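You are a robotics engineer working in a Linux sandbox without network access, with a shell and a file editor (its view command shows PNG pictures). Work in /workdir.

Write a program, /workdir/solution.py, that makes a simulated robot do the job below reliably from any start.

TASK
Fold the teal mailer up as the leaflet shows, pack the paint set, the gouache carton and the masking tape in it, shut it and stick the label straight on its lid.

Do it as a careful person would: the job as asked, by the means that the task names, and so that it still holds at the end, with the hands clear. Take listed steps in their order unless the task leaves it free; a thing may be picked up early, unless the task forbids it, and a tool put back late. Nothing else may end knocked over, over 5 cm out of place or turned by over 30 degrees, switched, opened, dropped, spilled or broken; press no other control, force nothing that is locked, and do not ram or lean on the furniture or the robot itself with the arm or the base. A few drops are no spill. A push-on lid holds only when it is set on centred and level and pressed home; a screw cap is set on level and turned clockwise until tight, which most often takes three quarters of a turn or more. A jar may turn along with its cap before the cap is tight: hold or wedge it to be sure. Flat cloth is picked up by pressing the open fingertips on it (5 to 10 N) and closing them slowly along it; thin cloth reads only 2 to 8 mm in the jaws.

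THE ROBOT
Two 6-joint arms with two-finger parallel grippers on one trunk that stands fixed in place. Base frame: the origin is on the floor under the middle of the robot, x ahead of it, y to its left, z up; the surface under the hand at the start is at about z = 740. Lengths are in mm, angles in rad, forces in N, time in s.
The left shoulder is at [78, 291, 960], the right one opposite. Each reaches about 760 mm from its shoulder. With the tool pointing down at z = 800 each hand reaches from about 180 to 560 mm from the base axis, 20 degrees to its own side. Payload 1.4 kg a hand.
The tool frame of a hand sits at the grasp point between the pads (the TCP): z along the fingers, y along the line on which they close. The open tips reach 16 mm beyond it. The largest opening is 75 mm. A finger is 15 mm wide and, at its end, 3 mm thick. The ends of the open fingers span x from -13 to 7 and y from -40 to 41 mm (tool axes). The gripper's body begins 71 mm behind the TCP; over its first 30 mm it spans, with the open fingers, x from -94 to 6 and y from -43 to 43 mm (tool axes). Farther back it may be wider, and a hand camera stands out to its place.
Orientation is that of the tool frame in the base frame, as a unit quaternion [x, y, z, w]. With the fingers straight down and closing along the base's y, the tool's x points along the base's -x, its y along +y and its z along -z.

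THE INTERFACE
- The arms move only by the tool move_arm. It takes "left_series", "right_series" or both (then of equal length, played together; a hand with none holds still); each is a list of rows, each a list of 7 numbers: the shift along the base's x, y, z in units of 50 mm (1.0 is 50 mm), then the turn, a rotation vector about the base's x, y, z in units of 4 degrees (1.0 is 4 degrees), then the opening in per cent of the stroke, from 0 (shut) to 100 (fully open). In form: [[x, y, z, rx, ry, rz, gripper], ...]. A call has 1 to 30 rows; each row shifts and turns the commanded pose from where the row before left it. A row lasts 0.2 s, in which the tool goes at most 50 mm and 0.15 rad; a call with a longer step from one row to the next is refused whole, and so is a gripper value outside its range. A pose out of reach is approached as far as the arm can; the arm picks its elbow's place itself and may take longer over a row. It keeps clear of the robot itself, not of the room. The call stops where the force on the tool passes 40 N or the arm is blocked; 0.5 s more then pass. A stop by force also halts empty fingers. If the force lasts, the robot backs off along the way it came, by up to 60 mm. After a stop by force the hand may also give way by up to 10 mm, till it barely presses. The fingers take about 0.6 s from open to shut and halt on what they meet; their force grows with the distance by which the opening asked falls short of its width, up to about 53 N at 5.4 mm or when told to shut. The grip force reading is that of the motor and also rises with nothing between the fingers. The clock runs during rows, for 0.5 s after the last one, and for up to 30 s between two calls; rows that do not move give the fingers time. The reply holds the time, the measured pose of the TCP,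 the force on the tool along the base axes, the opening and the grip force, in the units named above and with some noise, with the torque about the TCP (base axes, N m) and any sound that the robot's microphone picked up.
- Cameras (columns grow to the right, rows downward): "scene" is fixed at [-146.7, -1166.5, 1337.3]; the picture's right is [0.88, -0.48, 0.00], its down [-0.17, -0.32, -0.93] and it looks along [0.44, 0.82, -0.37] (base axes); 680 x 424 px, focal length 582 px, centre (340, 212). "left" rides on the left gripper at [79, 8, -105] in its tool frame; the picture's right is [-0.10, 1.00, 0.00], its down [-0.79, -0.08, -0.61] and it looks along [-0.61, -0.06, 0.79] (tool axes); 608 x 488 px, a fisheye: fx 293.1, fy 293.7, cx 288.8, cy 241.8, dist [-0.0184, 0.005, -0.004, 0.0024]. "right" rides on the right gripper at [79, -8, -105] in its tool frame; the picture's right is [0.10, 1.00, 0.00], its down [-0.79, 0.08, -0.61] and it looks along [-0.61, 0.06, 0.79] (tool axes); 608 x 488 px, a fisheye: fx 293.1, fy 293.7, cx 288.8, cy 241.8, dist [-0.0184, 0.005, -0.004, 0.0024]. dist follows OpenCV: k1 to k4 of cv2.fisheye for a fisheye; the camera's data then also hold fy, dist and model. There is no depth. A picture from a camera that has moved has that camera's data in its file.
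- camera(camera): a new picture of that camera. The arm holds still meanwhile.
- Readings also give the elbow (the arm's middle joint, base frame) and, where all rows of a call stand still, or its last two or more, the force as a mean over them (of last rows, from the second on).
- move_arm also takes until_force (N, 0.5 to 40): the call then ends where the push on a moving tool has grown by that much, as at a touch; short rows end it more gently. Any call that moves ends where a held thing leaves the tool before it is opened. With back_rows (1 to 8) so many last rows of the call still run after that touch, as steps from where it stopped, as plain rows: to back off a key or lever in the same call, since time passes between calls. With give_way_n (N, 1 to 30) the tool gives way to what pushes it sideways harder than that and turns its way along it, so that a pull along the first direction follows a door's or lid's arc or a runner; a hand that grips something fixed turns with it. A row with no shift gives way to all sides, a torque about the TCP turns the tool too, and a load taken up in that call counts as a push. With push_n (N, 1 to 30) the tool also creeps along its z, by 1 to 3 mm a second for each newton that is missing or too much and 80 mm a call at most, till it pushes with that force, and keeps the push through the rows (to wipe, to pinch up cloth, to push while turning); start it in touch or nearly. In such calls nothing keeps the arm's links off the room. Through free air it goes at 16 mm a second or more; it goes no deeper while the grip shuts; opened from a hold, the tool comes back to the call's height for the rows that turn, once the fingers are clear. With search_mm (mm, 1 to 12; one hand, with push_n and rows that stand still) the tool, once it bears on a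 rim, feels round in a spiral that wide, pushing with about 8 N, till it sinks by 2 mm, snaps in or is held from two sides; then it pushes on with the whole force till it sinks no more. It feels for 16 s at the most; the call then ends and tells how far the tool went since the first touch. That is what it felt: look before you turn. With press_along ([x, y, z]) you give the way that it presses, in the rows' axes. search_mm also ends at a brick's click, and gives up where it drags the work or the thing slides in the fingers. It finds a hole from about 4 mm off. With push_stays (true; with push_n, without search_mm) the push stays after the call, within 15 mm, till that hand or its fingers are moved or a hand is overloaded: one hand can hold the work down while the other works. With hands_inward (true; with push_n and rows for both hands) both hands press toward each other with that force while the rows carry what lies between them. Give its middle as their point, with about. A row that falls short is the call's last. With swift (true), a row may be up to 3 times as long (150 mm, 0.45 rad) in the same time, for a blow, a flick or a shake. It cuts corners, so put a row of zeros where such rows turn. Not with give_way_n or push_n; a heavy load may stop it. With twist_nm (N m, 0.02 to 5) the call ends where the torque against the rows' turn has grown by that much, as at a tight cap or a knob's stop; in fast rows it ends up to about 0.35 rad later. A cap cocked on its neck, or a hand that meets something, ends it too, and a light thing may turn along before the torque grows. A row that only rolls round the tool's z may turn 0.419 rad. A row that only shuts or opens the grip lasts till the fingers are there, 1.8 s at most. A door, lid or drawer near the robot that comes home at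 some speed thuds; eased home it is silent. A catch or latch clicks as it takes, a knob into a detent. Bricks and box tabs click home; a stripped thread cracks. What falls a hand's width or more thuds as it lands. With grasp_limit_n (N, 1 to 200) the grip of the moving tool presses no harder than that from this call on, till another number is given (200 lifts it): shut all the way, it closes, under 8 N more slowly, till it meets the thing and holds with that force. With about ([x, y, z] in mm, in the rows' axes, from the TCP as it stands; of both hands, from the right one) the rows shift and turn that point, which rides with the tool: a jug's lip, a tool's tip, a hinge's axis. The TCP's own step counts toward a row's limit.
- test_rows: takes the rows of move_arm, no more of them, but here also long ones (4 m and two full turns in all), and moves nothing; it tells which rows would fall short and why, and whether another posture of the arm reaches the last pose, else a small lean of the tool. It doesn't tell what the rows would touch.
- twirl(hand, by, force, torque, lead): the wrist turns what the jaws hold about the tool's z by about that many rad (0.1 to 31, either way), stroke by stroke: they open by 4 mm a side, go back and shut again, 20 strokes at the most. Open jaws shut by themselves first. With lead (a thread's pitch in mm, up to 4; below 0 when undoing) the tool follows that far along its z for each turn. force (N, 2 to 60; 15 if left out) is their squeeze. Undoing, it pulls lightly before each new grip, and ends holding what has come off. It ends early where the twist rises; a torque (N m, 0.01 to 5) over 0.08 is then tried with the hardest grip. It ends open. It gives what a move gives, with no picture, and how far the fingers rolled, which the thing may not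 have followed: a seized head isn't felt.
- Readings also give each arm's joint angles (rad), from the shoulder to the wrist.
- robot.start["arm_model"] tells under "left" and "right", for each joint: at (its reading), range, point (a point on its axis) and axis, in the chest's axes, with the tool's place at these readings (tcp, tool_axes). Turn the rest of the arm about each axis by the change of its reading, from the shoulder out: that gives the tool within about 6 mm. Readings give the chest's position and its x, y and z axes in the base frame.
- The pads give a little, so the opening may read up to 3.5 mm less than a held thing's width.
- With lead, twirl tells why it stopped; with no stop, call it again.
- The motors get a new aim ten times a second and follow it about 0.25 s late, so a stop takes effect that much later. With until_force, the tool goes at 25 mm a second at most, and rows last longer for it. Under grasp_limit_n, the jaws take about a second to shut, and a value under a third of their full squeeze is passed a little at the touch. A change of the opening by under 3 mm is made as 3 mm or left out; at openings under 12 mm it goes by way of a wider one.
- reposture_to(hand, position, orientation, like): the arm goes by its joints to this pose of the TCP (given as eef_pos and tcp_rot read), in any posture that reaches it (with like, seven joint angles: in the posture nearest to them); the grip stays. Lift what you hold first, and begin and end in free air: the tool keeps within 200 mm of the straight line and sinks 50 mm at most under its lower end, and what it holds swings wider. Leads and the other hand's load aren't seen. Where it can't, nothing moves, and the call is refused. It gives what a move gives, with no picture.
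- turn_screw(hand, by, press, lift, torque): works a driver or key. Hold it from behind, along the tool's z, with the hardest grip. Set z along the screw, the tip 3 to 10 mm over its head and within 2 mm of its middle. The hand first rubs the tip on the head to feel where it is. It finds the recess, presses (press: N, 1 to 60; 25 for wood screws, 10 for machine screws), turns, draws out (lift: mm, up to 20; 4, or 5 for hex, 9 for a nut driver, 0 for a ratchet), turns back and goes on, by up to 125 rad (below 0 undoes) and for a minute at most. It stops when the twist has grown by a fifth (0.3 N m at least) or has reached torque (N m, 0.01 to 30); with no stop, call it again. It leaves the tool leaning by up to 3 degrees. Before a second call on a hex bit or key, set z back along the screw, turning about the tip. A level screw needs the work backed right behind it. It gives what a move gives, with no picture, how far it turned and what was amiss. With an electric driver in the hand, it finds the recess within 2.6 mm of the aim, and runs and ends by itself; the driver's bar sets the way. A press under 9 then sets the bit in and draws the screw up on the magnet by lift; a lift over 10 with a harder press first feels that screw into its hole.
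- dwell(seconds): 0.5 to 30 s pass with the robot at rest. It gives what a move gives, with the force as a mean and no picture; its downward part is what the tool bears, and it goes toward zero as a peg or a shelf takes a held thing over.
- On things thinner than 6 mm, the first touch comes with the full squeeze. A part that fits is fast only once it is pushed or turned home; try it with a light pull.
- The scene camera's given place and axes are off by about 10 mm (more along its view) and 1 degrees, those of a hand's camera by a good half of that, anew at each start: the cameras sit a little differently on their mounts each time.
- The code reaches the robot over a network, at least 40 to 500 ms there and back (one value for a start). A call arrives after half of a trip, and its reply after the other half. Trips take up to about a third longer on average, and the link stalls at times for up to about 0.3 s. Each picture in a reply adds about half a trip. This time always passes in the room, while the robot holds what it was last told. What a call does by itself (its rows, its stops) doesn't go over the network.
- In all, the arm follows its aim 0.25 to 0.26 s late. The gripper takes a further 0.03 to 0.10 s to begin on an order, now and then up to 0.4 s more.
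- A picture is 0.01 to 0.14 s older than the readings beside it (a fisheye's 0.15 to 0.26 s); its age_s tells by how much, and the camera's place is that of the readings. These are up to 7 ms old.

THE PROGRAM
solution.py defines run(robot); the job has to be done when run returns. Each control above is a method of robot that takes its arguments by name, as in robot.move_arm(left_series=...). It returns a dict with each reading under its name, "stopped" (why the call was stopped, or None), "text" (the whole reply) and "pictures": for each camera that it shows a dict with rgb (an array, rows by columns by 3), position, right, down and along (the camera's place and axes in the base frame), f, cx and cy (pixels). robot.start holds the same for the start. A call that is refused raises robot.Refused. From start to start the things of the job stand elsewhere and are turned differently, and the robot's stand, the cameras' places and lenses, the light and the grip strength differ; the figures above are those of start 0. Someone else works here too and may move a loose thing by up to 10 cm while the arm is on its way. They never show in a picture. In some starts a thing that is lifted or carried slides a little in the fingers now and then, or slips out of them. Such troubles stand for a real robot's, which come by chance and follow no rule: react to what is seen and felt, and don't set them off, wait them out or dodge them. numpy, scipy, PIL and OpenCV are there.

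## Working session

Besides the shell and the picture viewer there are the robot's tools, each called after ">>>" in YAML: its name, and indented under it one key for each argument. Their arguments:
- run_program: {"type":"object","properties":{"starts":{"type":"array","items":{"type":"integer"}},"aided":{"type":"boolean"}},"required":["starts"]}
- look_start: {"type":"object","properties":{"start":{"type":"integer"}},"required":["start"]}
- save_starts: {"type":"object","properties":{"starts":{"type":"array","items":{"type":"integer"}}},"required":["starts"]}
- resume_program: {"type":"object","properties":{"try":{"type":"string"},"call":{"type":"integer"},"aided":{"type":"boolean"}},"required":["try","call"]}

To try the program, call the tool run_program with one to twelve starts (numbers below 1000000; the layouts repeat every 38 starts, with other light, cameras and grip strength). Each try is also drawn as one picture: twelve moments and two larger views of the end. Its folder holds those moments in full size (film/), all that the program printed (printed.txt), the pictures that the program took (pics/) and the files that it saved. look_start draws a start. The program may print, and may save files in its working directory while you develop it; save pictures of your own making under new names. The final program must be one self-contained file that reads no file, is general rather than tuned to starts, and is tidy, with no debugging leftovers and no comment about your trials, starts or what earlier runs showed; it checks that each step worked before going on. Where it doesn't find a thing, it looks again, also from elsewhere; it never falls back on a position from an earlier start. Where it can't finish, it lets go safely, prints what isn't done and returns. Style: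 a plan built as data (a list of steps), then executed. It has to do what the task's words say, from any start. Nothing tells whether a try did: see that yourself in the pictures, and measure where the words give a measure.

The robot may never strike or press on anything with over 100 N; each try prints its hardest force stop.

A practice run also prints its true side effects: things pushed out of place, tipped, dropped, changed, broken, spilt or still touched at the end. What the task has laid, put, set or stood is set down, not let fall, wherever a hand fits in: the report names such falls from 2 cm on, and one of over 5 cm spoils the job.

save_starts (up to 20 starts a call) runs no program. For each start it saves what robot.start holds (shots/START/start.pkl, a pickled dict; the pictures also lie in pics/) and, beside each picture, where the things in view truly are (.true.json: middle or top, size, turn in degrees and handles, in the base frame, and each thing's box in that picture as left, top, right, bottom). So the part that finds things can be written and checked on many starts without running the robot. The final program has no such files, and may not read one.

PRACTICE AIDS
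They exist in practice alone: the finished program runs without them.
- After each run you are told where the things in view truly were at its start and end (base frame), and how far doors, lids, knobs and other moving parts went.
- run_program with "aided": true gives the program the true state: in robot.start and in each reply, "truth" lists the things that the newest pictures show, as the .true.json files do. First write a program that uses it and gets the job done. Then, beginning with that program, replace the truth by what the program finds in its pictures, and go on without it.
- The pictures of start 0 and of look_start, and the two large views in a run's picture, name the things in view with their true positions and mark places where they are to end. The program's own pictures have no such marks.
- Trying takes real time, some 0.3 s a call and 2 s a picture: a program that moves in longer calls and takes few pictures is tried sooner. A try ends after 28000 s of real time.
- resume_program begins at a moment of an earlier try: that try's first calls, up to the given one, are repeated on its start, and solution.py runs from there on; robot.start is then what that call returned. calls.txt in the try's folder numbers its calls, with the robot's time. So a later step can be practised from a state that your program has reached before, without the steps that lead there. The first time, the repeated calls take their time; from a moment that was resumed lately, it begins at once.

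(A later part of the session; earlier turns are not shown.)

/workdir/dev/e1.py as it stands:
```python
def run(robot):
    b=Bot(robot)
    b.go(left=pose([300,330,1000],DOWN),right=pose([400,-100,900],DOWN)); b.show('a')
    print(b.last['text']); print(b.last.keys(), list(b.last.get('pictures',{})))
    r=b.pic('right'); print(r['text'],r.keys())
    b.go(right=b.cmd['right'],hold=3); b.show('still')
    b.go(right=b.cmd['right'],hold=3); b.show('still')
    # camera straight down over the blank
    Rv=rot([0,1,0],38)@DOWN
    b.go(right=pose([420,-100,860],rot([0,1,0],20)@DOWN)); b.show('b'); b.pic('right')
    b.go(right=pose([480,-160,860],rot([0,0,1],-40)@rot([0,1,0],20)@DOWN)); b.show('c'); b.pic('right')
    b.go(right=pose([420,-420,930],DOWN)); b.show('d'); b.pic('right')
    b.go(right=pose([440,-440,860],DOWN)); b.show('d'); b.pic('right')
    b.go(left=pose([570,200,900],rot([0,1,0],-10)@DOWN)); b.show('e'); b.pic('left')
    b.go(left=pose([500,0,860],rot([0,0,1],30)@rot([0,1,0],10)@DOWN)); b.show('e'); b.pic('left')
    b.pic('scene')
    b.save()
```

```bash
cd /workdir/v3 && cat c1.py c2.py
```

```text
"""Folds a roll-end mailer, packs it, shuts it and labels it.

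Lengths are in mm, forces in N, joint angles in rad and all other angles in degrees.
The mailer's frame has its origin under the middle of the base, x to the right and y to the back wall.
"""
import math
import re
from collections import namedtuple
from contextlib import suppress

import cv2
import numpy as np
from numpy.linalg import inv, norm
from scipy import ndimage
from scipy.optimize import least_squares
from scipy.spatial.transform import Rotation

TABLE = 740.0
X, Y, Z = np.eye(3)
ZERO = np.zeros(3)


class Trouble(Exception):
    """Something did not go as it should."""


# ---------------------------------------------------------------- geometry

def unit(v):
    return np.asarray(v, float) / norm(v)


def capped(v, most):
    return v * most / max(norm(v), most)


def sin(degrees):
    return math.sin(math.radians(degrees))


def cos(degrees):
    return math.cos(math.radians(degrees))


def bearing(degrees):
    return np.array([cos(degrees), sin(degrees), 0.0])


def wrap(degrees):
    return (degrees + 180) % 360 - 180


def heading(d):
    return math.degrees(math.atan2(d[1], d[0]))


def from_rotvec(v):
    return cv2.Rodrigues(np.array(v, float))[0]


def to_rotvec(R):
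    return cv2.Rodrigues(np.ascontiguousarray(R))[0].ravel()


def turn(axis, degrees):
    return from_rotvec(unit(axis) * math.radians(degrees))


def pose(p, R=np.eye(3)):
    T = np.eye(4)
    T[:3, :3], T[:3, 3] = R, p
    return T


def about(p, R):
    """The turn R about the point p."""
    return pose(p - R @ p, R)


def on_table(x, y, yaw):
    return pose([x, y, TABLE], turn(Z, yaw))


def yaw_of(T):
    return heading(T[:3, 0])


def apply(T, points):
    return np.asarray(points, float) @ T[:3, :3].T + T[:3, 3]


def shifted(T, d):
    return pose(T[:3, 3] + d, T[:3, :3])


def nudged(T, x):
    """T moved along its own axes by x[:3] and turned about them by x[3:6] degrees."""
    return T @ pose(x[:3], from_rotvec(np.radians(x[3:6])))


def difference(A, B):
    """The shift and the rotation vector that take B to A."""
    return A[:3, 3] - B[:3, 3], to_rotvec(A[:3, :3] @ B[:3, :3].T)


def agree(A, B, mm, degrees):
    d, w = difference(A, B)
    return norm(d) < mm and norm(w) < math.radians(degrees)


def blend(A, B, t):
    d, w = difference(B, A)
    return pose(A[:3, 3] + d * t, from_rotvec(w * t) @ A[:3, :3])


def aim(toward, tilt, camera):
    """Tool axes: fingers down with the hand camera on one bearing, then tilted to point toward another."""
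    x = bearing(camera)
    return turn(np.cross(bearing(toward), Z), tilt) @ np.c_[x, np.cross(-Z, x), -Z]


def lean(inward, forward):
    """Tool axes with the camera toward -y, pointing toward -x and toward +y by these angles."""
    return turn(Y, inward) @ aim(90, forward, 270)


class Picture:
    """A hand camera's picture, with its fisheye lens and its pose."""

    def __init__(self, data):
        self.rgb = data['rgb']
        self.focal = np.array([data['f'], data['fy']])
        self.centre = np.array([data['cx'], data['cy']])
        self.fisheye = np.array(data['dist'])
        axes = np.c_[data['right'], data['down'], data['along']]
        self.pose = pose(data['position'], Rotation.from_matrix(axes).as_matrix())

    def stretch(self, angle):
        return np.polyval(np.r_[self.fisheye[::-1], 1], np.minimum(angle ** 2, 2.5))

    def project(self, points, T=None):
        T = self.pose if T is None else T
        p = (np.asarray(points, float) - T[:3, 3]) @ T[:3, :3]
        r = norm(p[..., :2], axis=-1, keepdims=True) + 1e-9
        angle = np.arctan2(r, p[..., 2:])
        return p[..., :2] / r * angle * self.stretch(angle) * self.focal + self.centre

    def rays(self, pixels, T=None):
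        x = (np.asarray(pixels, float) - self.centre) / self.focal
        angle = r = norm(x, axis=-1, keepdims=True) + 1e-9
        for _ in range(5):
            angle = r / self.stretch(angle)
        return np.concatenate([x / r * np.sin(angle), np.cos(angle)], -1) @ (self.pose if T is None else T)[:3, :3].T

    def on_level(self, pixels, z):
        """Where the rays through these pixels meet the height z."""
        rays = self.rays(pixels)
        return self.pose[:3, 3] + rays * (z - self.pose[2, 3]) / rays[..., 2:]

    def sample(self, pixels):
        """Colours at a two-dimensional array of pixels; black outside the picture."""
        uv = np.asarray(pixels, np.float32)
        return cv2.remap(self.rgb.astype(np.float32), uv[..., 0], uv[..., 1], cv2.INTER_LINEAR)


# ---------------------------------------------------------------- the arms

JOINTS = [0, 1, 3, 4, 5, 6]                                     # the readings that belong to real joints
STIFFNESS = np.array([80, 80, 80, 10, 10, 10]) * 1000.0         # of the motors, N mm a radian
FLEX = np.array([0.14, 0.14, 0.14, 0.07, 0.07, 0.02])           # unread give, as a share of the motors' give
STICTION = np.radians([0.14, 0.33, 0.27, 0.25, 0.24, 0.16])     # how far a moving joint trails its command
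TIP = np.array([-2.0, 0.0, 15.0])                               # the middle of the shut fingertips, tool axes
OPEN = 75.0


class Arm:
    """One arm: its fitted kinematics, its latest readings and what it was last told."""

    def __init__(self, start, name):
        self.name, self.side = name, 1 if name == 'left' else -1
        model = start['arm_model'][name]
        chest = pose(start['chest position'], np.array(start['chest axes']).T)
        self.rest = np.array(model['at'])[JOINTS]
        self.limits = np.array(model['range'])[JOINTS].T
        self.points = apply(chest, model['point'])[JOINTS]
        self.axes = np.array([unit(chest[:3, :3] @ model['axis'][j]) for j in JOINTS])
        self.tool = chest @ pose(model['tcp'], Rotation.from_matrix(np.array(model['tool_axes']).T).as_matrix())
        self.read(start)
        self.given_mount = inv(self.reading) @ Picture(start['pictures'][name]).pose
        self.trim, self.lead = np.zeros(6), np.zeros(6)
        self.point, self.grip, self.holding, self.adrift = TIP, min(self.width, OPEN), False, False
        self.forget_commands()
        self.adopt(np.zeros(18))

    def read(self, reply):
        axes = Rotation.from_quat(reply[self.name + '_tcp_rot']).as_matrix()
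        self.reading = pose(reply[self.name + '_eef_pos'], axes)
        self.q = np.array(reply[self.name + '_joint angles'])[JOINTS]
        self.width = reply[self.name + '_grip_width']

    def forget_commands(self):
        self.sent, self.target = self.reading, self.q
        self.push, self.bend = ZERO, np.zeros(6)

    def adopt(self, fit):
        """Takes on joint offsets (6), a shift and a turn of the whole arm (6) and of its camera (6)."""
        self.fit, self.offsets = fit, np.radians(fit[:6])
        self.stand = shifted(about(self.points[0], from_rotvec(np.radians(fit[9:12]))), fit[6:9])
        self.mount = nudged(self.given_mount, fit[12:])
        self.least_elbow = 0.24 + math.sqrt(abs(fit[6]) + 2) / 8       # the fit does not hold for a straighter arm

    def nominal(self, q):
        """The tool pose, joint points and joint axes that the controller reckons with."""
        T, points, axes = np.eye(4), [], []
        for point, axis, angle in zip(self.points, self.axes, q - self.rest):
            points.append(apply(T, point))
            axes.append(T[:3, :3] @ axis)
            T = T @ about(point, from_rotvec(axis * angle))
        return T @ self.tool, np.array(points), np.array(axes)

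    def actual(self, q):
        """The real tool pose at these readings, with the offsets and the sag, and its Jacobian."""
        T, points, axes = self.nominal(q)
        places = np.array([points[1:3].mean(0), points[2:4].mean(0), points[4], apply(T, [-35, 0, -110])])
        weights = np.array([12, 12, 4.4, 11]) * (np.array([1, 2, 3, 5]) >= np.arange(6)[:, None])
        moments = np.cross(weights @ places - weights.sum(1)[:, None] * points, -Z)
        T, points, axes = self.nominal(q + self.offsets + (moments * axes).sum(1) * FLEX / STIFFNESS)
        return self.stand @ T, np.r_[np.cross(axes, T[:3, 3] - points).T, axes.T]

    def solve(self, T, q):
        """Joint angles near q that bring the real tool to T, and the distance left; the turn yields before the place."""
        low, high = self.limits[0] + 0.03, self.limits[1] - 0.03
        low[2], scale = self.least_elbow, np.repeat([1, 40], 3)
        for _ in range(50):
            now, J = self.actual(q)
            error, J = np.concatenate(difference(T, now)) * scale, J * scale[:, None]
            if norm(error) < 0.02:
                break
            for _ in range(2):
                step = np.linalg.solve(J.T @ J + 25 * np.eye(6), J.T @ error)
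                J = J * ~((q <= low) & (step < 0) | (q >= high) & (step > 0))
            if np.abs(step).max() < 1e-4:
                break
            q = np.clip(q + step * min(1, 0.4 / np.abs(step).max()), low, high)
        return q, norm(error)

    def leeway(self, *poses):
        """How far the joints stay from their limits at these poses; below zero if one is out of reach."""
        return min(-left / 30 if left > 0.3 else min(*(q - self.limits[0]), *(self.limits[1] - q), q[2] - self.least_elbow)
                   for q, left in (self.solve(T, self.rest) for T in poses))

    def loaded(self):
        """The joint readings with the give that the present load adds to them unread."""
        return self.q + FLEX * (self.q - self.target - self.bend)

    def now(self):
        return self.actual(self.loaded())[0]

    def goal(self):
        return self.actual(self.target)[0]

    def point_jacobian(self, q):
        T, J = self.actual(q)
        return J[:3] + np.cross(J[3:].T, T[:3, :3] @ self.point).T

    def give(self):
        """The compliance at the working point, mm a newton, in base axes."""
        J = self.point_jacobian(self.target)
        return J * (1 + FLEX) / STIFFNESS @ J.T

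    def command(self, q, push):
        """The pose to ask for so that the joints end at q while the working point pushes with this force."""
        bend = self.point_jacobian(q).T @ push * (1 + FLEX) / STIFFNESS
        self.lead = np.clip(self.lead + (q + bend - self.target - self.bend) / 0.002, -1, 1)
        self.target, self.bend, self.push = q, bend, push
        return self.nominal(np.clip(q + bend + self.trim + STICTION * self.lead, self.limits[0] + 0.01, self.limits[1] - 0.01))[0]

    def postures(self, way):
        """A way's stops with joint angles in place of the poses."""
        q, found, self.history = self.target, [], []
        for T, push, grip in way:
            q, left = self.solve(T, q)
            if left > 15:
                raise Trouble(f'the {self.name} hand cannot reach {T[:3, 3].round()}')
            found.append((q, push, grip))
        return found

    def row(self, q, push, grip):
        """One row of move_arm toward these joint angles."""
        self.history.append((self.sent, self.target, self.bend, self.push))
        (d, w), self.grip = difference(self.command(q, push), self.sent), grip
        if norm(d) < 0.1 and norm(w) < 1e-3:
            d = w = ZERO
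        d, w = capped(d, 49.5), capped(w, 0.148)
        self.sent = pose(self.sent[:3, 3] + d, from_rotvec(w) @ self.sent[:3, :3])
        return [float(v) for v in (*d / 50, *np.degrees(w) / 4, 100 * self.grip / OPEN)]

    def fall_short(self, row, distance):
        """Takes in that a call has ended this far short of one of its rows; gives how much of the way is left."""
        wanted, aimed = self.goal(), [state[0] for state in self.history[1:]] + [self.sent]
        before, self.target, self.bend, self.push = self.history[row - 1]
        length = norm(difference(aimed[row - 1], before)[0])
        self.sent, self.adrift = blend(aimed[row - 1], before, min(1, distance / (length + 0.01))), True
        return norm(difference(wanted, self.goal())[0])


def rows_needed(A, f, B, g, step):
    """How many rows take a tool from pose A and push f to B and g; it slows down where it comes into touch."""
    d, w = difference(B, A)
    most = (min(step, 3.5), 0.13, 1) if g.any() and not f.any() else (step, min(0.13, step / 120), 3)
    return max(1, math.ceil(max(norm(v) / m for v, m in zip((d, w, g - f), most)) - 0.01))


class Rig:
    """Both arms and their cameras."""

    def __init__(self, robot):
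        self.robot, self.clicks = robot, 0
        self.left, self.right = self.arms = [Arm(robot.start, name) for name in ('left', 'right')]

    def move(self, ways, step=30, rest=0, **options):
        """Plays ways {arm: [(pose, push, opening), ...]} together, step mm a row, then stands for some rows."""
        stops = {arm: [(arm.goal(), arm.push, arm.grip)] + way for arm, way in ways.items()}
        dense = {arm: [] for arm in ways}
        for k in range(1, max(map(len, stops.values()))):
            legs = {arm: (way[min(k, len(way)) - 1], way[min(k, len(way) - 1)]) for arm, way in stops.items()}
            n = max(rows_needed(*first[:2], *last[:2], step) for first, last in legs.values())
            for arm, ((A, f, u), (B, g, v)) in legs.items():
                dense[arm] += [(blend(A, B, t), f + (g - f) * t, u + (v - u) * t) for t in np.arange(1, n + 1) / n]
        self.play({arm: way + way[-1:] * rest for arm, way in dense.items()}, options)

    def play(self, ways, options):
        """Sends ways with one stop a row. A panel that springs out of open jaws halts both arms; they go on from there."""
        while any(ways.values()):
            standing = {arm: [(arm.goal(), arm.push, arm.grip)] for arm in self.arms}
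            postures = {arm: arm.postures(way[:30]) for arm, way in ways.items()}
            halt = self.send({arm.name + '_series': [arm.row(*stop) for stop in way] for arm, way in postures.items()}, options)
            if halt:
                self.move({**standing, **{arm: [way[halt - 1]] for arm, way in ways.items()}}, step=10)
            ways = {arm: way[halt or 30:] for arm, way in ways.items()}

    def send(self, rows, options):
        """Plays rows; gives the number of the row in which a harmless halt came, if one did."""
        reply = self.robot.move_arm(**rows, **options)
        stopped, self.clicks = reply['stopped'], self.clicks + reply['text'].count('click')
        for arm in self.arms:
            before = arm.reading
            arm.read(reply)
            if stopped:
                arm.forget_commands()
                arm.sent, arm.adrift = arm.reading if arm.name + '_series' in rows else before, True
        halt = re.search(r'row (\d+) \((\w+) hand\): the held thing left', stopped or '')
        if halt and not getattr(self, halt[2]).holding:
            return int(halt[1])
        if stopped:
            raise Trouble(stopped)
        short = re.search(r'(\w+) hand out of reach\D*(\d+)(?:.*?short by ([\d.]+) mm)?', reply['text'])
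        if short and max(arm.fall_short(int(short[2]), float(short[3] or 0) * (arm.name == short[1]))
                         for arm in self.arms if arm.name + '_series' in rows) > 12:
            raise Trouble(f'the {short[1]} arm is held back by the robot itself')

    def travel(self, arm, poses):
        """Takes a free hand straight through these poses, turning it as its joints allow."""
        way, q = [], arm.target
        for T in poses:
            goal = arm.solve(T, arm.rest)[0]
            start = arm.actual(q)[0]
            d, w = difference(arm.actual(goal)[0], start)
            n = math.ceil(max(norm(d) / 36, norm(w) / 0.11, np.abs(goal - q).max() / 0.15, 0.1))
            for t in np.arange(1, n + 1) / n:
                between = q + (goal - q) * t
                straight = pose(start[:3, 3] + d * t, arm.actual(between)[0][:3, :3])
                way.append((arm.actual(arm.solve(straight, between)[0])[0], ZERO, arm.grip))
            q = goal
        self.move({arm: way}, step=42, rest=1)
        if arm.adrift:
            self.anchor(arm)

    def cross(self, arm, end, over=0):
        """Takes a free hand up to a height over the table, across, and down to a pose."""
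        z = max(arm.goal()[2, 3], end[2, 3], TABLE + over)
        self.travel(arm, [shifted(T, Z * (z - T[2, 3])) for T in (arm.goal(), end)] + [end])

    def anchor(self, arm):
        """After a stop the commanded pose is only roughly known; this sets it outright."""
        try:
            arm.read(self.robot.reposture_to(
                hand=arm.name, position=arm.sent[:3, 3].tolist(), like=np.insert(arm.q, 2, 0).tolist(),
                orientation=Rotation.from_matrix(arm.sent[:3, :3]).as_quat().tolist()))
            arm.adrift = False
        except self.robot.Refused:
            pass

    def look(self, arm):
        picture = Picture(self.robot.camera(camera=arm.name)['pictures'][arm.name])
        picture.pose = arm.now() @ arm.mount
        return picture


class Hand:
    """An arm that works in the frame of a thing; with mirror -1 that frame's x is read the other way round."""

    def __init__(self, rig, arm, thing, mirror=1):
        self.rig, self.arm, self.thing = rig, arm, thing
        self.flip, self.flip_tool = np.diag([mirror, 1.0, 1.0]), np.diag([1.0, mirror, 1.0])
        self.work_with(TIP)

    def work_with(self, point):
        """Makes this point of the tool the one that places and pushes refer to."""
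        self.point, self.arm.point = np.array(point, float), self.flip_tool @ point

    def axes(self):
        return self.thing.frame[:3, :3] @ self.flip

    def pose(self, p, R):
        return pose(self.thing.frame[:3, 3] + self.axes() @ (p - R @ self.point), self.axes() @ R @ self.flip_tool)

    def local(self, T):
        """The working point and the tool axes of a tool pose."""
        R = self.axes().T @ T[:3, :3] @ self.flip_tool
        return self.axes().T @ (T[:3, 3] - self.thing.frame[:3, 3]) + R @ self.point, R

    def tip(self):
        return self.local(self.arm.now())[0]

    def goal(self):
        return self.local(self.arm.goal())

    def way(self, *stops):
        """Stops are (place, tool axes), followed by a push and an opening where these are wanted."""
        def stop(p, R, push=ZERO, grip=self.arm.grip):
            return self.pose(np.array(p, float), R), self.axes() @ push, grip

        return {self.arm: [stop(*s) for s in stops]}

    def move(self, *stops, step=20, rest=0, grip=None, **options):
        if grip is not None:
            self.arm.grip = grip
        self.rig.move(self.way(*stops), step, rest, **options)

    def push(self, force, rest=1, **options):
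        self.move((*self.goal(), np.array(force, float)), rest=rest, **options)

    def wait(self, seconds):
        self.push(self.axes().T @ self.arm.push, rest=round(seconds * 5))

    def go(self, p, R, over=0, back=30, grip=None):
        """Rises to a height, crosses over, and comes in along the fingers."""
        if grip is not None:
            self.arm.grip = grip
        self.rig.cross(self.arm, self.pose(p - R[:, 2] * back, R), over)
        if back:
            self.move((p, R), step=12, rest=1)

    def withdraw(self, distance):
        """Eases off and backs out along the fingers."""
        p, R = self.goal()
        self.move((p, R), (p - R[:, 2] * distance, R), step=15)

    def press(self, p, R, force, over=100):
        """Sets the shut fingertips on a point from above and presses on it."""
        p = np.array(p, float)
        self.work_with(TIP)
        self.go(p + Z * 11, R, over, grip=0)
        self.move((p, R, -Z), (p, R, np.array(force, float)), step=10, rest=1)

    def pinch(self, p, R, opening, widths, over=0, back=45):
        """Shuts the jaws on a wall of the mailer, whose thickness has to lie between two widths."""
        p = np.array(p, float)
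        self.work_with(TIP)
        self.go(p, R, over, back, opening)
        self.move((p, R), grip=0, rest=5, grasp_limit_n=200)
        if not widths[0] <= self.arm.width <= widths[1]:
            raise Trouble(f'the {self.arm.name} jaws shut to {self.arm.width:.1f} mm')

    def let_go(self, opening, distance):
        self.move(self.goal(), step=8)
        self.move(self.goal(), grip=opening, rest=3)
        self.withdraw(distance)

    def shove(self, end):
        """Slides the thing in the jaws over the table."""
        (p, R), start, way = self.goal(), self.thing.frame, []
        for t in np.linspace(0, 1, 5):
            self.thing.frame = blend(start, end, t)
            way += self.way((p, R, -Z))[self.arm]
        self.rig.move({self.arm: way}, step=12, rest=2)

    def stroke(self, stops, force, most, strut=0):
        """Pushes a panel through stops (place, normal, way up the panel, tool axes), as hard as it takes.

        With a strut force the pad bears on the panel's cut edge instead; gives whether it stayed there.
        """
        forces = np.array([force, 0.0])
        for k, (p, *ways, R) in enumerate(stops + stops[-1:] * 4):
            self.move((p, R, (forces - [0, strut]) @ ways), step=(8 if norm(p - self.goal()[0]) < 18 else 12) - 6 * (strut > 0))
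            lag, ways = np.array(ways) @ (p - self.tip()), np.array(ways) @ self.axes().T
            if strut and lag[1] > max(2 * strut, 14):
                return False
            if k >= len(stops) - 1 and (lag[0] < 1.5 or forces[0] == most):
                break
            forces += np.clip(0.8 * np.linalg.solve(ways @ self.arm.give() @ ways.T, lag), -2, 3)
            forces[0] = np.clip(forces[0], 0, most)
            forces[1] = np.clip(forces[1], -0.4 * forces[0], 0.4 * forces[0]) * (not strut)
        return True


def together(steps):
    """Takes hands through steps {hand: (place, tool axes, normal)}; each pushes till it no longer trails along its normal."""
    forces = {hand: ZERO for step in steps for hand in step}
    for step in steps:
        for _ in range(4):
            ways = {hand.arm: hand.way((p, R, forces[hand]))[hand.arm] for hand, (p, R, _) in step.items()}
            next(iter(step)).rig.move(ways, step=5, rest=1)
            lags = {hand: p - hand.tip() for hand, (p, _, _) in step.items()}
            for hand, lag in lags.items():
                more = 0.7 * np.linalg.solve(hand.axes().T @ hand.arm.give() @ hand.axes(), lag)
                forces[hand] = capped(forces[hand] + capped(more, 2), 8)
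            if all(lags[hand] @ normal < 2 for hand, (_, _, normal) in step.items()):
                break
```

```bash
cd /workdir/v3 && cat d1.py d2.py e1.py
```

```text
# ---------------------------------------------------------------- the other things

def block(length, width, height, corner=0.0):
    """Points round the top and the foot of a block with rounded corners."""
    ring = [np.sign(bearing(a)) * [length / 2 - corner, width / 2 - corner, 0] + corner * bearing(a)
            for a in np.arange(7.5, 360, 15)]
    return np.r_[ring, ring + Z * height]


class Thing:
    """A small rigid thing: its shape, its colour and where it is taken to be."""

    def __init__(self, name, size, corner, colour, squeeze=0):
        self.name, self.size, self.colour, self.squeeze = name, np.array(size, float), colour, squeeze
        self.points, self.round, self.frame = block(*size, corner), corner == size[0] / 2, None

    def alike(self, frame):
        """The frames in which the thing looks as it does in this one."""
        return [frame @ pose(ZERO, turn(Z, yaw)) for yaw in range(0, 360, 30 if self.round else 180)]


class Place:
    """A frame for a hand to work in."""

    def __init__(self, frame):
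        self.frame = frame


def tints(picture):
    """Brightness and two colour ratios of each pixel, all taken against the table top's."""
    rgb = cv2.GaussianBlur(picture.rgb, (0, 0), 0.6).astype(np.float32) + 6
    r, g, b = np.moveaxis(rgb, -1, 0)
    layers = np.log(np.stack([g, r / g, g / b]))
    wood = (r > 1.15 * b) & (r > g) & (g > b)
    wood &= g >= np.percentile(g[wood], 60) if wood.any() else False
    return layers - (np.median(layers[:, wood], 1) if wood.any() else np.array([5.3, 0.15, 0.28]))[:, None, None]


COLOURS = {
    'red': lambda light, warm, yellow: (warm > 0.2) & (yellow < 0.4 * warm - 0.1) & (light > -2.6),
    'blue': lambda light, warm, yellow: (yellow < -0.45) & (yellow < warm - 0.1) & (warm < -0.12) & (light > -2.2),
    'yellow': lambda light, warm, yellow: (yellow > 0.33) & (warm < 0.2) & (light > -1.2),
    'white': lambda light, warm, yellow: (light > -0.35) & (yellow < -0.12) & (warm < 0.01) & (warm > -0.3),
    'table': lambda light, warm, yellow: (light > -0.6) & (np.abs(yellow) < 0.09) & (np.abs(warm) < 0.06),
}
COMPASS = np.array([bearing(a)[:2] for a in range(0, 360, 10)]).T


def patches(picture, colour):
    """The convex outlines of a picture's patches of one colour, also with the blur and the glare that adjoin them."""
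    light, warm, yellow = layers = tints(picture)
    mask = np.uint8(COLOURS[colour](*layers))
    if colour == 'white':
        mask = cv2.morphologyEx(mask, cv2.MORPH_OPEN, np.ones((3, 3)))
    tinted = ((np.abs(yellow) > 0.17) | (np.abs(warm) > 0.14)) & (light > -2.2) & ~is_teal(picture.rgb)
    _, groups = cv2.connectedComponents(cv2.dilate(mask, np.ones((5, 5))))
    found = [(groups == k) & (mask > 0) for k in np.nonzero(np.bincount(groups[mask > 0]) > 30)[0]]
    if colour != 'white':
        found += [ndimage.binary_dilation(patch, iterations=n, mask=tinted) for patch in found for n in (8, 70)]
    return [cv2.convexHull(cv2.findNonZero(np.uint8(patch)))[:, 0].astype(float) for patch in found]


def fit_outline(picture, hull, points, frame, spread=(1e3, 1e3, 0, 0, 0, 1e3)):
    """Moves a frame, within a spread along and about its axes, till the points fill a hull; also gives the misfit in mm."""
    seen = (hull @ COMPASS).max(0)
    scale = norm(frame[:3, 3] - picture.pose[:3, 3]) / picture.focal[0]

    def misfit(x):
        shown = (picture.project(apply(nudged(frame, x[:6] * np.sign(spread)), points)) @ COMPASS).max(0)
        return np.r_[shown - seen + x[6], x / np.r_[np.maximum(spread, 1e-2), 0.7]]

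    x = least_squares(misfit, np.zeros(7), loss='soft_l1', max_nfev=15).x
    fit = least_squares(misfit, x, loss='cauchy', max_nfev=10)
    return nudged(frame, fit.x[:6] * np.sign(spread)), np.abs(fit.fun[:len(seen)] - fit.x[6] / 2).mean() * scale


def find_thing(picture, thing, level, within):
    """The frame of a thing that lies at a height, at a place which passes a test; None if it is not to be seen."""
    best = (2.5, None)
    for hull in patches(picture, thing.colour):
        top = picture.on_level(hull, TABLE + level + thing.size[2] * 0.7)
        (x, y), sides, yaw = cv2.minAreaRect(np.float32(top[:, :2]))
        if 0.7 < max(sides) / thing.size[0] < 2 and within(x, y):
            for angle in [0] if thing.round else (yaw, yaw + 90):
                frame, misfit = fit_outline(picture, hull, thing.points, shifted(on_table(x, y, angle), Z * level))
                best = min(best, (misfit, frame), key=lambda b: b[0])
    return best[1]


# ---------------------------------------------------------------- room on the table

CELL = 10
FLOOR_PLAN = np.stack([*np.mgrid[100:860:CELL, -700:800:CELL], np.full((76, 150), TABLE)], -1)
FEEDER = block(120, 142, 0) + [0, 38, 0]        # with the label that stands out from it, in the label's frame
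LABEL_HEIGHT = 75.0


def cells_of(points):
    return (points - FLOOR_PLAN[0, 0])[..., :2] / CELL


def covered_by(*shapes):
    """The cells of the floor plan that lie in the convex hull of one of these sets of points."""
    cells = np.zeros(FLOOR_PLAN.shape[:2], np.uint8)
    for points in shapes:
        cv2.fillConvexPoly(cells, cv2.convexHull(np.int32(cells_of(points)[:, ::-1] + 0.5)), 1)
    return cells > 0


class Clearance:
    """Tells how far points lie from some cells of the floor plan; below zero inside them."""

    def __init__(self, taken):
        self.field = CELL * (ndimage.distance_transform_edt(~taken) - ndimage.distance_transform_edt(taken) + taken - 0.5)

    def __call__(self, points):
        return ndimage.map_coordinates(self.field, np.moveaxis(cells_of(points), -1, 0), order=1, mode='nearest')


def bare_top(picture, known):
    """The cells that show the table's colour in a picture, with no step in brightness between them and some known cells."""
    layers, uv = tints(picture), np.float32(picture.project(FLOOR_PLAN))
    even = cv2.morphologyEx(cv2.blur(layers[0], (3, 3)), cv2.MORPH_GRADIENT, np.ones((3, 3))) < 0.07
    groups, _ = ndimage.label(ndimage.binary_opening(COLOURS['table'](*layers) & even, np.ones((3, 3))))
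    cells = cv2.remap(np.uint16(groups), uv[..., 0], uv[..., 1], cv2.INTER_NEAREST)
    return np.isin(cells, 1 + np.nonzero(np.bincount(cells[known])[1:] > 5)[0])


class Room:
    """The table top: where its near edge runs, and how far a point is from its other edges and from what has to stay."""

    def __init__(self, pictures, loose, feeder):
        wood = np.any([bare_top(picture, covered_by(*loose, feeder)) for picture in pictures], axis=0)
        top = cv2.morphologyEx(np.uint8(wood | covered_by(*loose)), cv2.MORPH_CLOSE, np.ones((5, 5))) > 0
        x, y, _ = np.moveaxis(FLOOR_PLAN, -1, 0)
        self.edge = np.median(x[wood.argmax(0), 0][wood.any(0)])
        ends = np.where(top | (y < 0), 999, y).min(1)[abs(x[:, 0] - self.edge - 150) < 110]
        self.clear = Clearance(~top & (x > self.edge + 35) | (y > np.percentile(ends, 30)) | covered_by(feeder))

    def station(self, yaw, wish, xs, ys, envelope):
        """The frame, near a wished place, in which the points of an envelope are clear."""
        places = np.array([(x, y, TABLE) for x in range(*xs, 5) for y in range(*ys, 5)])
        crowding = np.maximum(12 - self.clear(places[:, None] + envelope @ turn(Z, yaw).T), 0)
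        cost = norm(places[:, :2] - wish, axis=1) + 5 * crowding.max(1) + crowding.sum(1) / 2
        return on_table(*places[cost.argmin(), :2], yaw)


def area(x0, x1, y0, y1):
    """Points that fill a rectangle."""
    xs, ys = (np.linspace(a, b, int(b - a) // 25 + 2) for a, b in ((x0, x1), (y0, y1)))
    return np.array([(x, y, 0) for x in xs for y in ys])


# The mailer's stations: its yaw, the wished place, the reach of the arms in x and y, and the room it and the hands need.
SIDEWAYS = (0, (390, -20), (370, 430), (-70, 45), np.r_[RIM[::4], area(-100, 70, -200, -110)])
FACING = (-90, (400, 30), (370, 430), (-20, 150), np.r_[area(-200, 305, -90, 90), area(-127, 127, 0, 165)])
CLOSING = (-82, (390, 0), (375, 405), (-20, 40), area(-130, 160, -110, 170))

# Points on a hand, in its tool frame: the camera, the open fingers, the body and the wrist.
HULL = np.r_[[[88, 0, -102], [88, 0, -130], [45, 0, -115]], area(-15, 6, -45, 45),
             area(-94, 6, -43, 43) - 65 * Z, area(-74, -14, -30, 30) - 170 * Z]

# Nooks in the blank's outline in which a fingertip can stand: the place, and the way out.
NOOKS = {'front': ((147, -62, 0), (0.8, -0.6, 0)), 'back': ((147, 62, 0), (0.8, 0.6, 0)),
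         'wing': ((106, 116, 0), (1, 0.3, 0)), 'flap': ((84, 220, 0), (0.7, 0.7, 0))}
PAIRS = np.array([(np.array([NOOKS['front'], NOOKS[name]]) * [[[side, 1, 1]], [[-side, 1, 1]]])[::order]
                  for name in ('back', 'wing', 'flap') for side in SIDES for order in SIDES])


def shoulder(arm):
    """The foot of the axis that the arm swings about."""
    return np.r_[arm.points[0, :2], TABLE]


def off_trunk(T):
    """How far a hand stays from the slab that juts out from the trunk, and from the shoulders on it."""
    x, y, z = apply(T, HULL).T
    slab = np.max([x - 182, abs(y) - 450, z - 890], axis=0)
    return min(*slab, *np.maximum(np.hypot(x - 78, abs(y) - 291) - 75, z - 1010))


def within_reach(arm, T):
    """A pose for looking, drawn in from the limit of the arm's reach and away from the trunk."""
    for _ in range(12):
        T = shifted(T, 10 * X * (off_trunk(T) < 25) + 15 * bearing(heading(shoulder(arm) - T[:3, 3])) * (arm.leeway(T) < 0.15))
    return T


def standing(arm, p):
    """The tool pose with the shut fingertips standing at p, leaning only as far as the reach or the trunk demands."""
    d = p - shoulder(arm)
    camera = arm.side * max(np.interp(p[0], [280, 480], [90, 55]), 80 + arm.side * heading(d))
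    tilt = np.interp(norm((d - 44 * bearing(camera))[:2]), [475, 600], [0, 40])
    R = turn(Y, np.interp(p[0], [220, 290], [18, 0])) @ aim(heading(d), tilt, camera)
    return pose(p - R @ TIP, R)


def route(arms, room, goods, start, end):
    """The next stretch of the blank's way to a frame: a pair of nooks (left hand, right hand) and frames to pass."""
    steps = np.array([15, 20, 20])
    grid = np.stack(np.mgrid[0:24, -6:10, -13:11], -1) * steps + [yaw_of(end), *end[:2, 3]]
    frames = np.array([on_table(x, y, yaw) for yaw, x, y in grid.reshape(-1, 3)])

    def places(points):
        return np.einsum('fij,...j->...fi', frames[:, :3, :3], points) + frames[:, :3, 3]

    def short(value, least):
        return np.maximum(least - value, 0)

    outline = places(RIM[RIM_CUT][::3])
    lack = short(np.minimum(room.clear(outline), goods(outline)).min(0), 25) + short(places(Y * 46)[:, 0], room.edge + 70)
    tips = places(PAIRS[:, :, 0] + 8 * PAIRS[:, :, 1])
    lack = lack + short(tips[:, 0, :, 1] - tips[:, 1, :, 1], 180) / 2
    for arm, tip in zip(arms, np.moveaxis(tips, 1, 0)):
        r = norm(tip - shoulder(arm), axis=-1)
        lack += short(r, 240) + short(530, r) + short(tip[..., 0], max(255, room.edge + 15))
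        lack += short(room.clear(tip - 45 * arm.side * Y), 65) + short(room.clear(tip), 50) + short(goods(tip), 35)
    cost = (1 + (lack / 6) ** 2).reshape(len(PAIRS), *grid.shape[:3])

    lengths = norm(np.stack(np.mgrid[0:1, -1:2, -1:2, -1:2], -1) * [0, 1.5, 1, 1], axis=-1)
    value = np.where((grid == grid[0, 6, 13]).all(-1), cost, 1e9)
    for _ in range(45):
        value = np.minimum(value, cost + ndimage.grey_erosion(value, structure=-lengths, mode='wrap'))
        value = np.minimum(value, cost + value.min(0) + 15)
        value[:, :, [0, -1]] = value[..., [0, -1]] = 1e9

    offsets = (grid - [yaw_of(start), *start[:2, 3]])
    offsets[..., 0] = wrap(offsets[..., 0])
    node = np.array(np.unravel_index(norm(offsets[:, 1:-1, 1:-1] / steps, axis=-1).argmin(), grid[:, 1:-1, 1:-1].shape[:3])) + [0, 1, 1]
    pair, way = value[(slice(None), *node)].argmin(), []
    for _ in range(60):
        near = (node + np.argwhere(lengths[0] >= 0) - 1) % grid.shape[:3]
        onward = value[(pair, *near.T)] + np.where(lengths > 0, lengths, 1e9).ravel()
        if onward.min() > value[(pair, *node)] - cost[(pair, *node)] + 1e-3:
            break
        node = near[onward.argmin()]
        way.append(frames[np.ravel_multi_index(node, grid.shape[:3])])
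    return PAIRS[pair], way or [end]


# ---------------------------------------------------------------- the job

class Job:
    """All that is known about the robot and the things."""

    def __init__(self, robot):
        self.rig, self.mailer = Rig(robot), Mailer()
        self.goods = {thing.name: thing for thing in (
            Thing('gouache carton', (92, 28, 22), 0, 'blue', 8), Thing('paint set', (72, 54, 21), 3, 'red', 22),
            Thing('masking tape', (50, 50, 19), 25, 'yellow', 8))}
        self.label = Thing('label', (80, 66, 0), 0, 'white')
        self.calibrated, self.room, self.stations, self.work_area, self.aside = False, None, {}, None, {}

    def hands(self, side):
        """The hand on this side of the mailer and the other one, in a frame that has that side at +x."""
        near, far = self.rig.arms[::-side]
        return Hand(self.rig, near, self.mailer, side), Hand(self.rig, far, self.mailer, side)

    def retire(self, arm, end, over=150):
        if not agree(arm.goal(), end, 25, 5):
            self.rig.travel(arm, [shifted(arm.goal(), Z * max(0, TABLE + over - arm.goal()[2, 3])), end])

    def park(self, arm):
        self.retire(arm, pose([270, arm.side * 330, TABLE + 220], aim(0, 0, 180)))

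    def stand_by(self, arm, offset=ZERO):
        """Takes a hand to its side of the mailer, from where its camera looks at it."""
        x, y = np.clip(self.mailer.frame[:2, 3], [320, -110], [430, 110])
        askew = np.interp(arm.side * (yaw_of(self.mailer.frame) + 90), [0, 10, 30], [0, 35, 0])
        arm.grip = 0
        self.retire(arm, pose([x - 30 - askew, y + arm.side * 190, TABLE + 215] + offset, aim(-65 * arm.side, 22, 180)))

    def sight(self, arm, *free):
        """Finds the mailer and the angles of some creases with one hand's camera; gives the picture."""
        for offset in ZERO, np.array([-30, 0, 70]), np.array([20, arm.side * 80, 50]):
            self.stand_by(arm, offset)
            picture = self.rig.look(arm)
            if self.mailer.locate(picture, free):
                return picture
        raise Trouble('the mailer is not to be made out')

    def let_go(self):
        """Brings both hands to safety, whatever they were doing; goods in the jaws are first set down."""
        for arm in sorted(self.rig.arms, key=lambda arm: arm.push[2] < -5):
            hand = Hand(self.rig, arm, Place(on_table(0, 0, 0)))
            with suppress(Trouble):
                hand.move(hand.local(arm.now()), step=8)
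                if arm.holding and arm.width > 15:
                    p, R = hand.goal()
                    hand.move((p * [1, 1, 0] + Z * 8, R), step=5, until_force=8)
            arm.holding = False
            with suppress(Trouble):
                hand.move(hand.goal(), grip=min(arm.width + 25 * (arm.width > arm.grip + 0.6), OPEN), rest=3)
            with suppress(Trouble):
                hand.withdraw(55 * (hand.tip()[2] < 200))
            with suppress(Trouble):
                self.park(arm)


# ---------------------------------------------------------------- getting ready

def calibrate(job):
    """Fits the kinematics of both arms to views of the blank from many postures."""
    rig, mailer, survey = job.rig, job.mailer, Survey(job.rig)

    def view(arm):
        picture = rig.look(arm)
        frame, _, camera = fit_borders(picture, find_blank(picture), {}, (), (15, 3), (30, 20, 12, 6, 3, 2))
        found, shown = agreement(picture, camera, {}, 2)
        if found > max(70, 0.7 * shown):
            slack = 15 if survey.count(arm) >= 3 else 70
            moved = mailer.frame is None or norm(apply(frame, RIM) - apply(mailer.frame, RIM), axis=1).max() > slack
            mailer.frame = survey.add(arm, camera, frame, moved)

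    for arm, other in (rig.arms, rig.arms[::-1]):
        job.park(other)
        for (toward, tilt, camera), (out, inward, up) in SURVEY_VIEWS:
            middle = on_table(400, 0, 0)[:3, 3] if mailer.frame is None else apply(mailer.frame, Y * 40)
            middle[:2] = np.clip(middle[:2], [340, -130], [440, 130])
            way = heading(middle - shoulder(arm))
            rig.travel(arm, [within_reach(arm, pose(middle + bearing(way) * out + bearing(way - 90 * arm.side) * inward + Z * up,
                                                    aim(way - arm.side * toward, tilt, way - arm.side * camera)))])
            view(arm)
        if survey.count(arm) < 6:
            raise Trouble(f'the {arm.name} camera does not show the blank')
        survey.trim(arm)
    job.calibrated = True


def lookouts(arm):
    """Poses from which a hand's camera overlooks its half of the table."""
    for x, y, z in (290, 120, 290), (280, 340, 290), (290, 550, 290), (400, 450, 270), (410, 230, 270), (410, 60, 270):
        yield pose([x, y * arm.side, TABLE + z], aim(0, 3, 180))


def spy(job, thing, picture, level=0):
    """Looks for one of the goods or for the label on its feeder in a picture."""
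    if thing is not job.label:
        frame = find_thing(picture, thing, level, lambda x, y: 120 < x < 760 and -300 < y < 680)
    else:
        frame = find_thing(picture, thing, LABEL_HEIGHT, lambda x, y: 150 < x < 700 and -660 < y < -100)
        if frame is not None:
            frame = max(thing.alike(frame), key=lambda F: F[0, 1])
            label, feeder = (np.median(picture.sample(picture.project(apply(frame, part))[None]))
                             for part in (area(-35, 35, -28, 28), area(-45, 45, 50, 95)))
            frame = frame if feeder < 0.6 * label + 25 else None
    if frame is not None:
        thing.frame = frame
    return frame is not None


def search(job, arm, things, least=0):
    """Looks from one lookout after another till it has seen these things; gives the pictures."""
    pictures, missing, arm.grip = [], set(things), 0
    for T in lookouts(arm):
        job.rig.cross(arm, T) if not pictures else job.rig.travel(arm, [T])
        pictures.append(job.rig.look(arm))
        missing -= {thing for thing in things if spy(job, thing, pictures[-1])}
        if not missing and len(pictures) >= least:
            return pictures
    raise Trouble('not to be seen: ' + ', '.join(thing.name for thing in missing))


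def look_round(job):
    """Maps the table, finds the goods and the label, and chooses the mailer's stations."""
    rig, goods = job.rig, list(job.goods.values())
    pictures = search(job, rig.right, [job.label], 3)
    job.park(rig.right)
    pictures += search(job, rig.left, goods, 3)
    loose = [job.mailer.points()] + [apply(thing.frame, block(*thing.size + 30)) for thing in goods]
    job.room = Room(pictures, loose, apply(job.label.frame, FEEDER))
    job.stations = {name: job.room.station(*needs) for name, needs in
                    (('sideways', SIDEWAYS), ('facing', FACING), ('closing', CLOSING))}
    sideways, facing, _ = job.stations.values()
    disc = block(430, 430, 0, 215)
    job.work_area = Clearance(covered_by(
        np.r_[apply(sideways, np.r_[RIM, disc, area(-40, 50, 260, 315)]), apply(facing, np.r_[disc, area(-255, 0, -60, 90)])]))
```

```bash
cd /workdir/v3 && cat x1.py x2.py ed.py; sed -n 1,61p off.py; ls /workdir/shots | tr '\n' ' '
```

```text
def experiment(robot):
    begin(robot); job=JOB
    front_stands(job)
    (hand, holder), crease = job.hands(1), (-26, -56.5)
    holder.press((-26, 18, BOARD), aim(270, 50, 180), (0, -8, -25))
    for push,follow,step,roll in [(7,0,1.5,0),(7,1,1.5,0),(7,0,1.5,-8),(10,0,8,0),(10,0,1.5,0),(10,1,1.5,0),(10,0,1.5,-8),(14,0,8,0),(14,0,1.5,0),(14,1,1.5,0),(18,0,8,0),(18,0,1.5,0),(22,0,1.5,0)]:
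        Ra=lambda a:turn(Y,roll)@aim(90,9-follow*a,180); R=Ra(0); edge,_,n=arc(crease,270,0,54.5); note('TRY',push,follow,step,roll); f0=SPY.A['front']
        hand.work_with(pad(R,270,45))
        hand.go(edge+n*10+Z*10,R,20,grip=45,back=0)
        hand.move((edge+n*9,R,-4*Z),(edge,R,-3*n-4*Z),(edge,R,-push*n-3*Z),step=4,rest=1); out=['z%.1f'%hand.tip()[2]]
        hand.work_with(hand.point+R.T@(edge-hand.tip()))
        for a in 7,12,16,19:
            p,m,u=arc(crease,270,a,54.5); R=Ra(a); hand.move((p,R,(1+a/7)*m-push*u),step=step)
            if norm(hand.tip()-p)>14: out.append('SLIP'); break
            out.append('%.0f:%.1f'%(SPY.A['front'],hand.tip()[2]-54.5*sin(SPY.A['front'])))
        p=hand.tip(); hand.move((p,R),(p+Z*15*(out[-1]=='SLIP'),R),(edge+n*25+Z*25,R))
        print(push,follow,step,roll,'from %.1f'%f0,*out,'stays %.1f'%SPY.A['front'])
        if SPY.A['front']>.5:
            R=aim(90,9,180); hand.work_with(TIP); hand.move(([-26,-100,35],R,ZERO,0),([-26,-100,12],R,ZERO,0),([-26,-100,1],R,-8*Z,0),step=8,rest=8); note('flat',SPY.A['front']); hand.move(([-26,-100,25],R))
def experiment(robot):
    def go(*rows):
        r=robot.move_arm(right_series=[[*(np.array(d)/50),0,0,0,100] for d in rows]); print(r['right_eef_pos'],r['right_tcp_rot'],r['stopped'],[l for l in r['text'].split('\n') if 'reach' in l])
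    go(*[(0,0,-40)]*4,(0,0,0))
    go(*[(-15,0,0)]*9,(0,0,0),(0,0,0))
    go(*[(-3,-10,0)]*4,(0,0,0))
    go(*[(15,0,0)]*9,(0,0,0))
    go(*[(-15,0,0)]*12,*[(15,0,0)]*12,(0,0,0))
def sub(f,a,b,n=1):
    s=open('/workdir/v3/'+f).read(); assert s.count(a)>=1 and (n==0 or s.count(a)==n),(f,a,s.count(a)); open('/workdir/v3/'+f,'w').write(s.replace(a,b))
def between(f,a,b,new):
    s=open('/workdir/v3/'+f).read(); i=s.index(a); j=s.index(b,i+1) if b else len(s); open('/workdir/v3/'+f,'w').write(s[:i]+new+s[j:])
import glob,pickle,json,sys,time,os
os.makedirs('/tmp/dry',exist_ok=True); os.chdir('/tmp/dry')
for _f in sorted(glob.glob('/workdir/v3/[cde][0-9].py'))+['/workdir/v3/dbg.py']: exec(compile(open(_f).read(),_f,'exec'))
def start(s): return pickle.load(open(f'/workdir/shots/{s}/start.pkl','rb'))
def truth(s):
    T={}
    for c in ('scene','left','right'):
        for t in json.load(open(f'/workdir/shots/{s}/pics/000_{c}.true.json'))['things']: T[t['name']]=t
    return T
def sheet(ims,n,fn='/tmp/m.png'):
    H=max(i.shape[0] for i in ims); W=max(i.shape[1] for i in ims)
    ims=[cv2.copyMakeBorder(np.ascontiguousarray(i),0,H-i.shape[0],0,W-i.shape[1],0) for i in ims]
    while len(ims)%n: ims.append(ims[0]*0)
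    cv2.imwrite(fn,np.vstack([np.hstack(ims[i:i+n]) for i in range(0,len(ims),n)])[...,::-1])
import itertools
ST=start(13); RIG=Rig(type('R',(),{'start':ST}))
def hands(F,side=1):
    m=Mailer(); m.frame=F; near,far=RIG.arms[::-side]
    return Hand(RIG,near,m,side),Hand(RIG,far,m,side)
def st(h,p,R,f=(0,0,0),pt=TIP,w=0,q=None):
    """margin, balls, guard, body gap, tool pose in the (mirrored) mailer frame, q"""
    a=h.arm; h.work_with(pt); T=h.pose(np.array(p,float),R); q,e=a.solve(T,a.rest if q is None else q)
    qc=q+a.point_jacobian(q).T@(h.axes()@np.array(f,float))*(1+FLEX)/STIFFNESS
    m=-e/100 if e>1 else min(min((x-a.limits[0]).min(),(a.limits[1]-x).min(),x[2]-.45) for x in (q,qc))
    B=balls(a,qc); body=np.where(B[:,2]-B[:,3]<860,B[:,0]-B[:,3]-168,99).min()
    return dict(m=m,B=balls(a,q),G=guard(a,qc),body=body,T=pose(np.array(p,float)-R@pt,R),q=q,w=w)
def cl(s,A,skip=25):
    c=clear(s['T'],s['w'],A,skip,99); return min([(v,k) for k,v in c.items()]+[(99,'')])
def path(h,stops):
    """stops: (angles,p,R,f,pt,w)"""
    out=[]; q=None
    for A,*x in stops: s=st(h,*x,q=q); q=s['q']; s['A']=A; out.append(s)
    return out
def report(P,skip=25): return dict(m=round(min(s['m'] for s in P),2),body=round(min(s['body'] for s in P)),cl=[cl(s,s['A'],skip) for s in P])
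def pair(s,P): return min(apart(s['T'],s['w'],x['T'],x['w']) for x in P),min(gap(s['G'],x['G']) for x in P)
def search(cases,p,f,tilts=(0,15,30,45,55),towards=range(0,360,20),cams=range(0,360,45),n=6,pt=TIP,w=0,skip=25):
    """cases: (hand, path of the other hand)"""
    out=[]
    for tilt in tilts:
        for to in (towards if tilt else [0]):
            for cam in cams:
                R=aim(to,tilt,to+cam); s=dict(T=pose(np.array(p,float)-R@pt,R),w=w)
                c=min(cl(s,x['A'],skip) for x in cases[0][1][::2]+cases[0][1][-1:])
                if c[0]<3: continue
                r=[]
                for h,P in cases:
                    s=st(h,p,R,f,pt,w); r.append((s['m'],s['body'],*pair(s,P)))
                    if s['m']<.08: break
                r=np.min(r,0)
                if r[0]>=.08: out.append((min(r[1]+10,r[2],r[3],c[0]+8,40)+10*min(r[0],.5),(to,tilt,(to+cam)%360),r.round(2).tolist(),c))
    for x in sorted(out,key=lambda x:-x[0])[:n]: print(round(x[0]),x[1],'m%.2f body%.0f gap%.0f guard%.0f'%tuple(x[2]),x[3])
def face(name,A,x,r,off=-3):
    """a point off the outer face of a panel (flat coordinates) and its normal"""
    P=panel_pose(name,A); return apply(P,[x,r,off]),P[:3,2]
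def pics(run,s='*'):
    out=pickle.load(open(glob.glob(f'/workdir/runs/{run}_start{s}/pics.pkl')[0],'rb'))
    for d in out: d['p']=Picture.__new__(Picture); d['p'].__dict__.update(d['data'])
    for d in out:
        if d['p'].rgb.ndim<3: d['p'].rgb=cv2.imdecode(d['p'].rgb,1)[...,::-1].copy()
    return out
def load(run,name,s='*'): return pickle.load(open(glob.glob(f'/workdir/runs/{run}_start{s}/ck_{name}.pkl')[0],'rb'))[0]
0 1 10 11 12 13 14 15 16 17 18 19 2 20 21 22 23 24 25 26 27 28 29 3 30 31 32 33 34 35 36 37 4 5 6 7 8 9 
```

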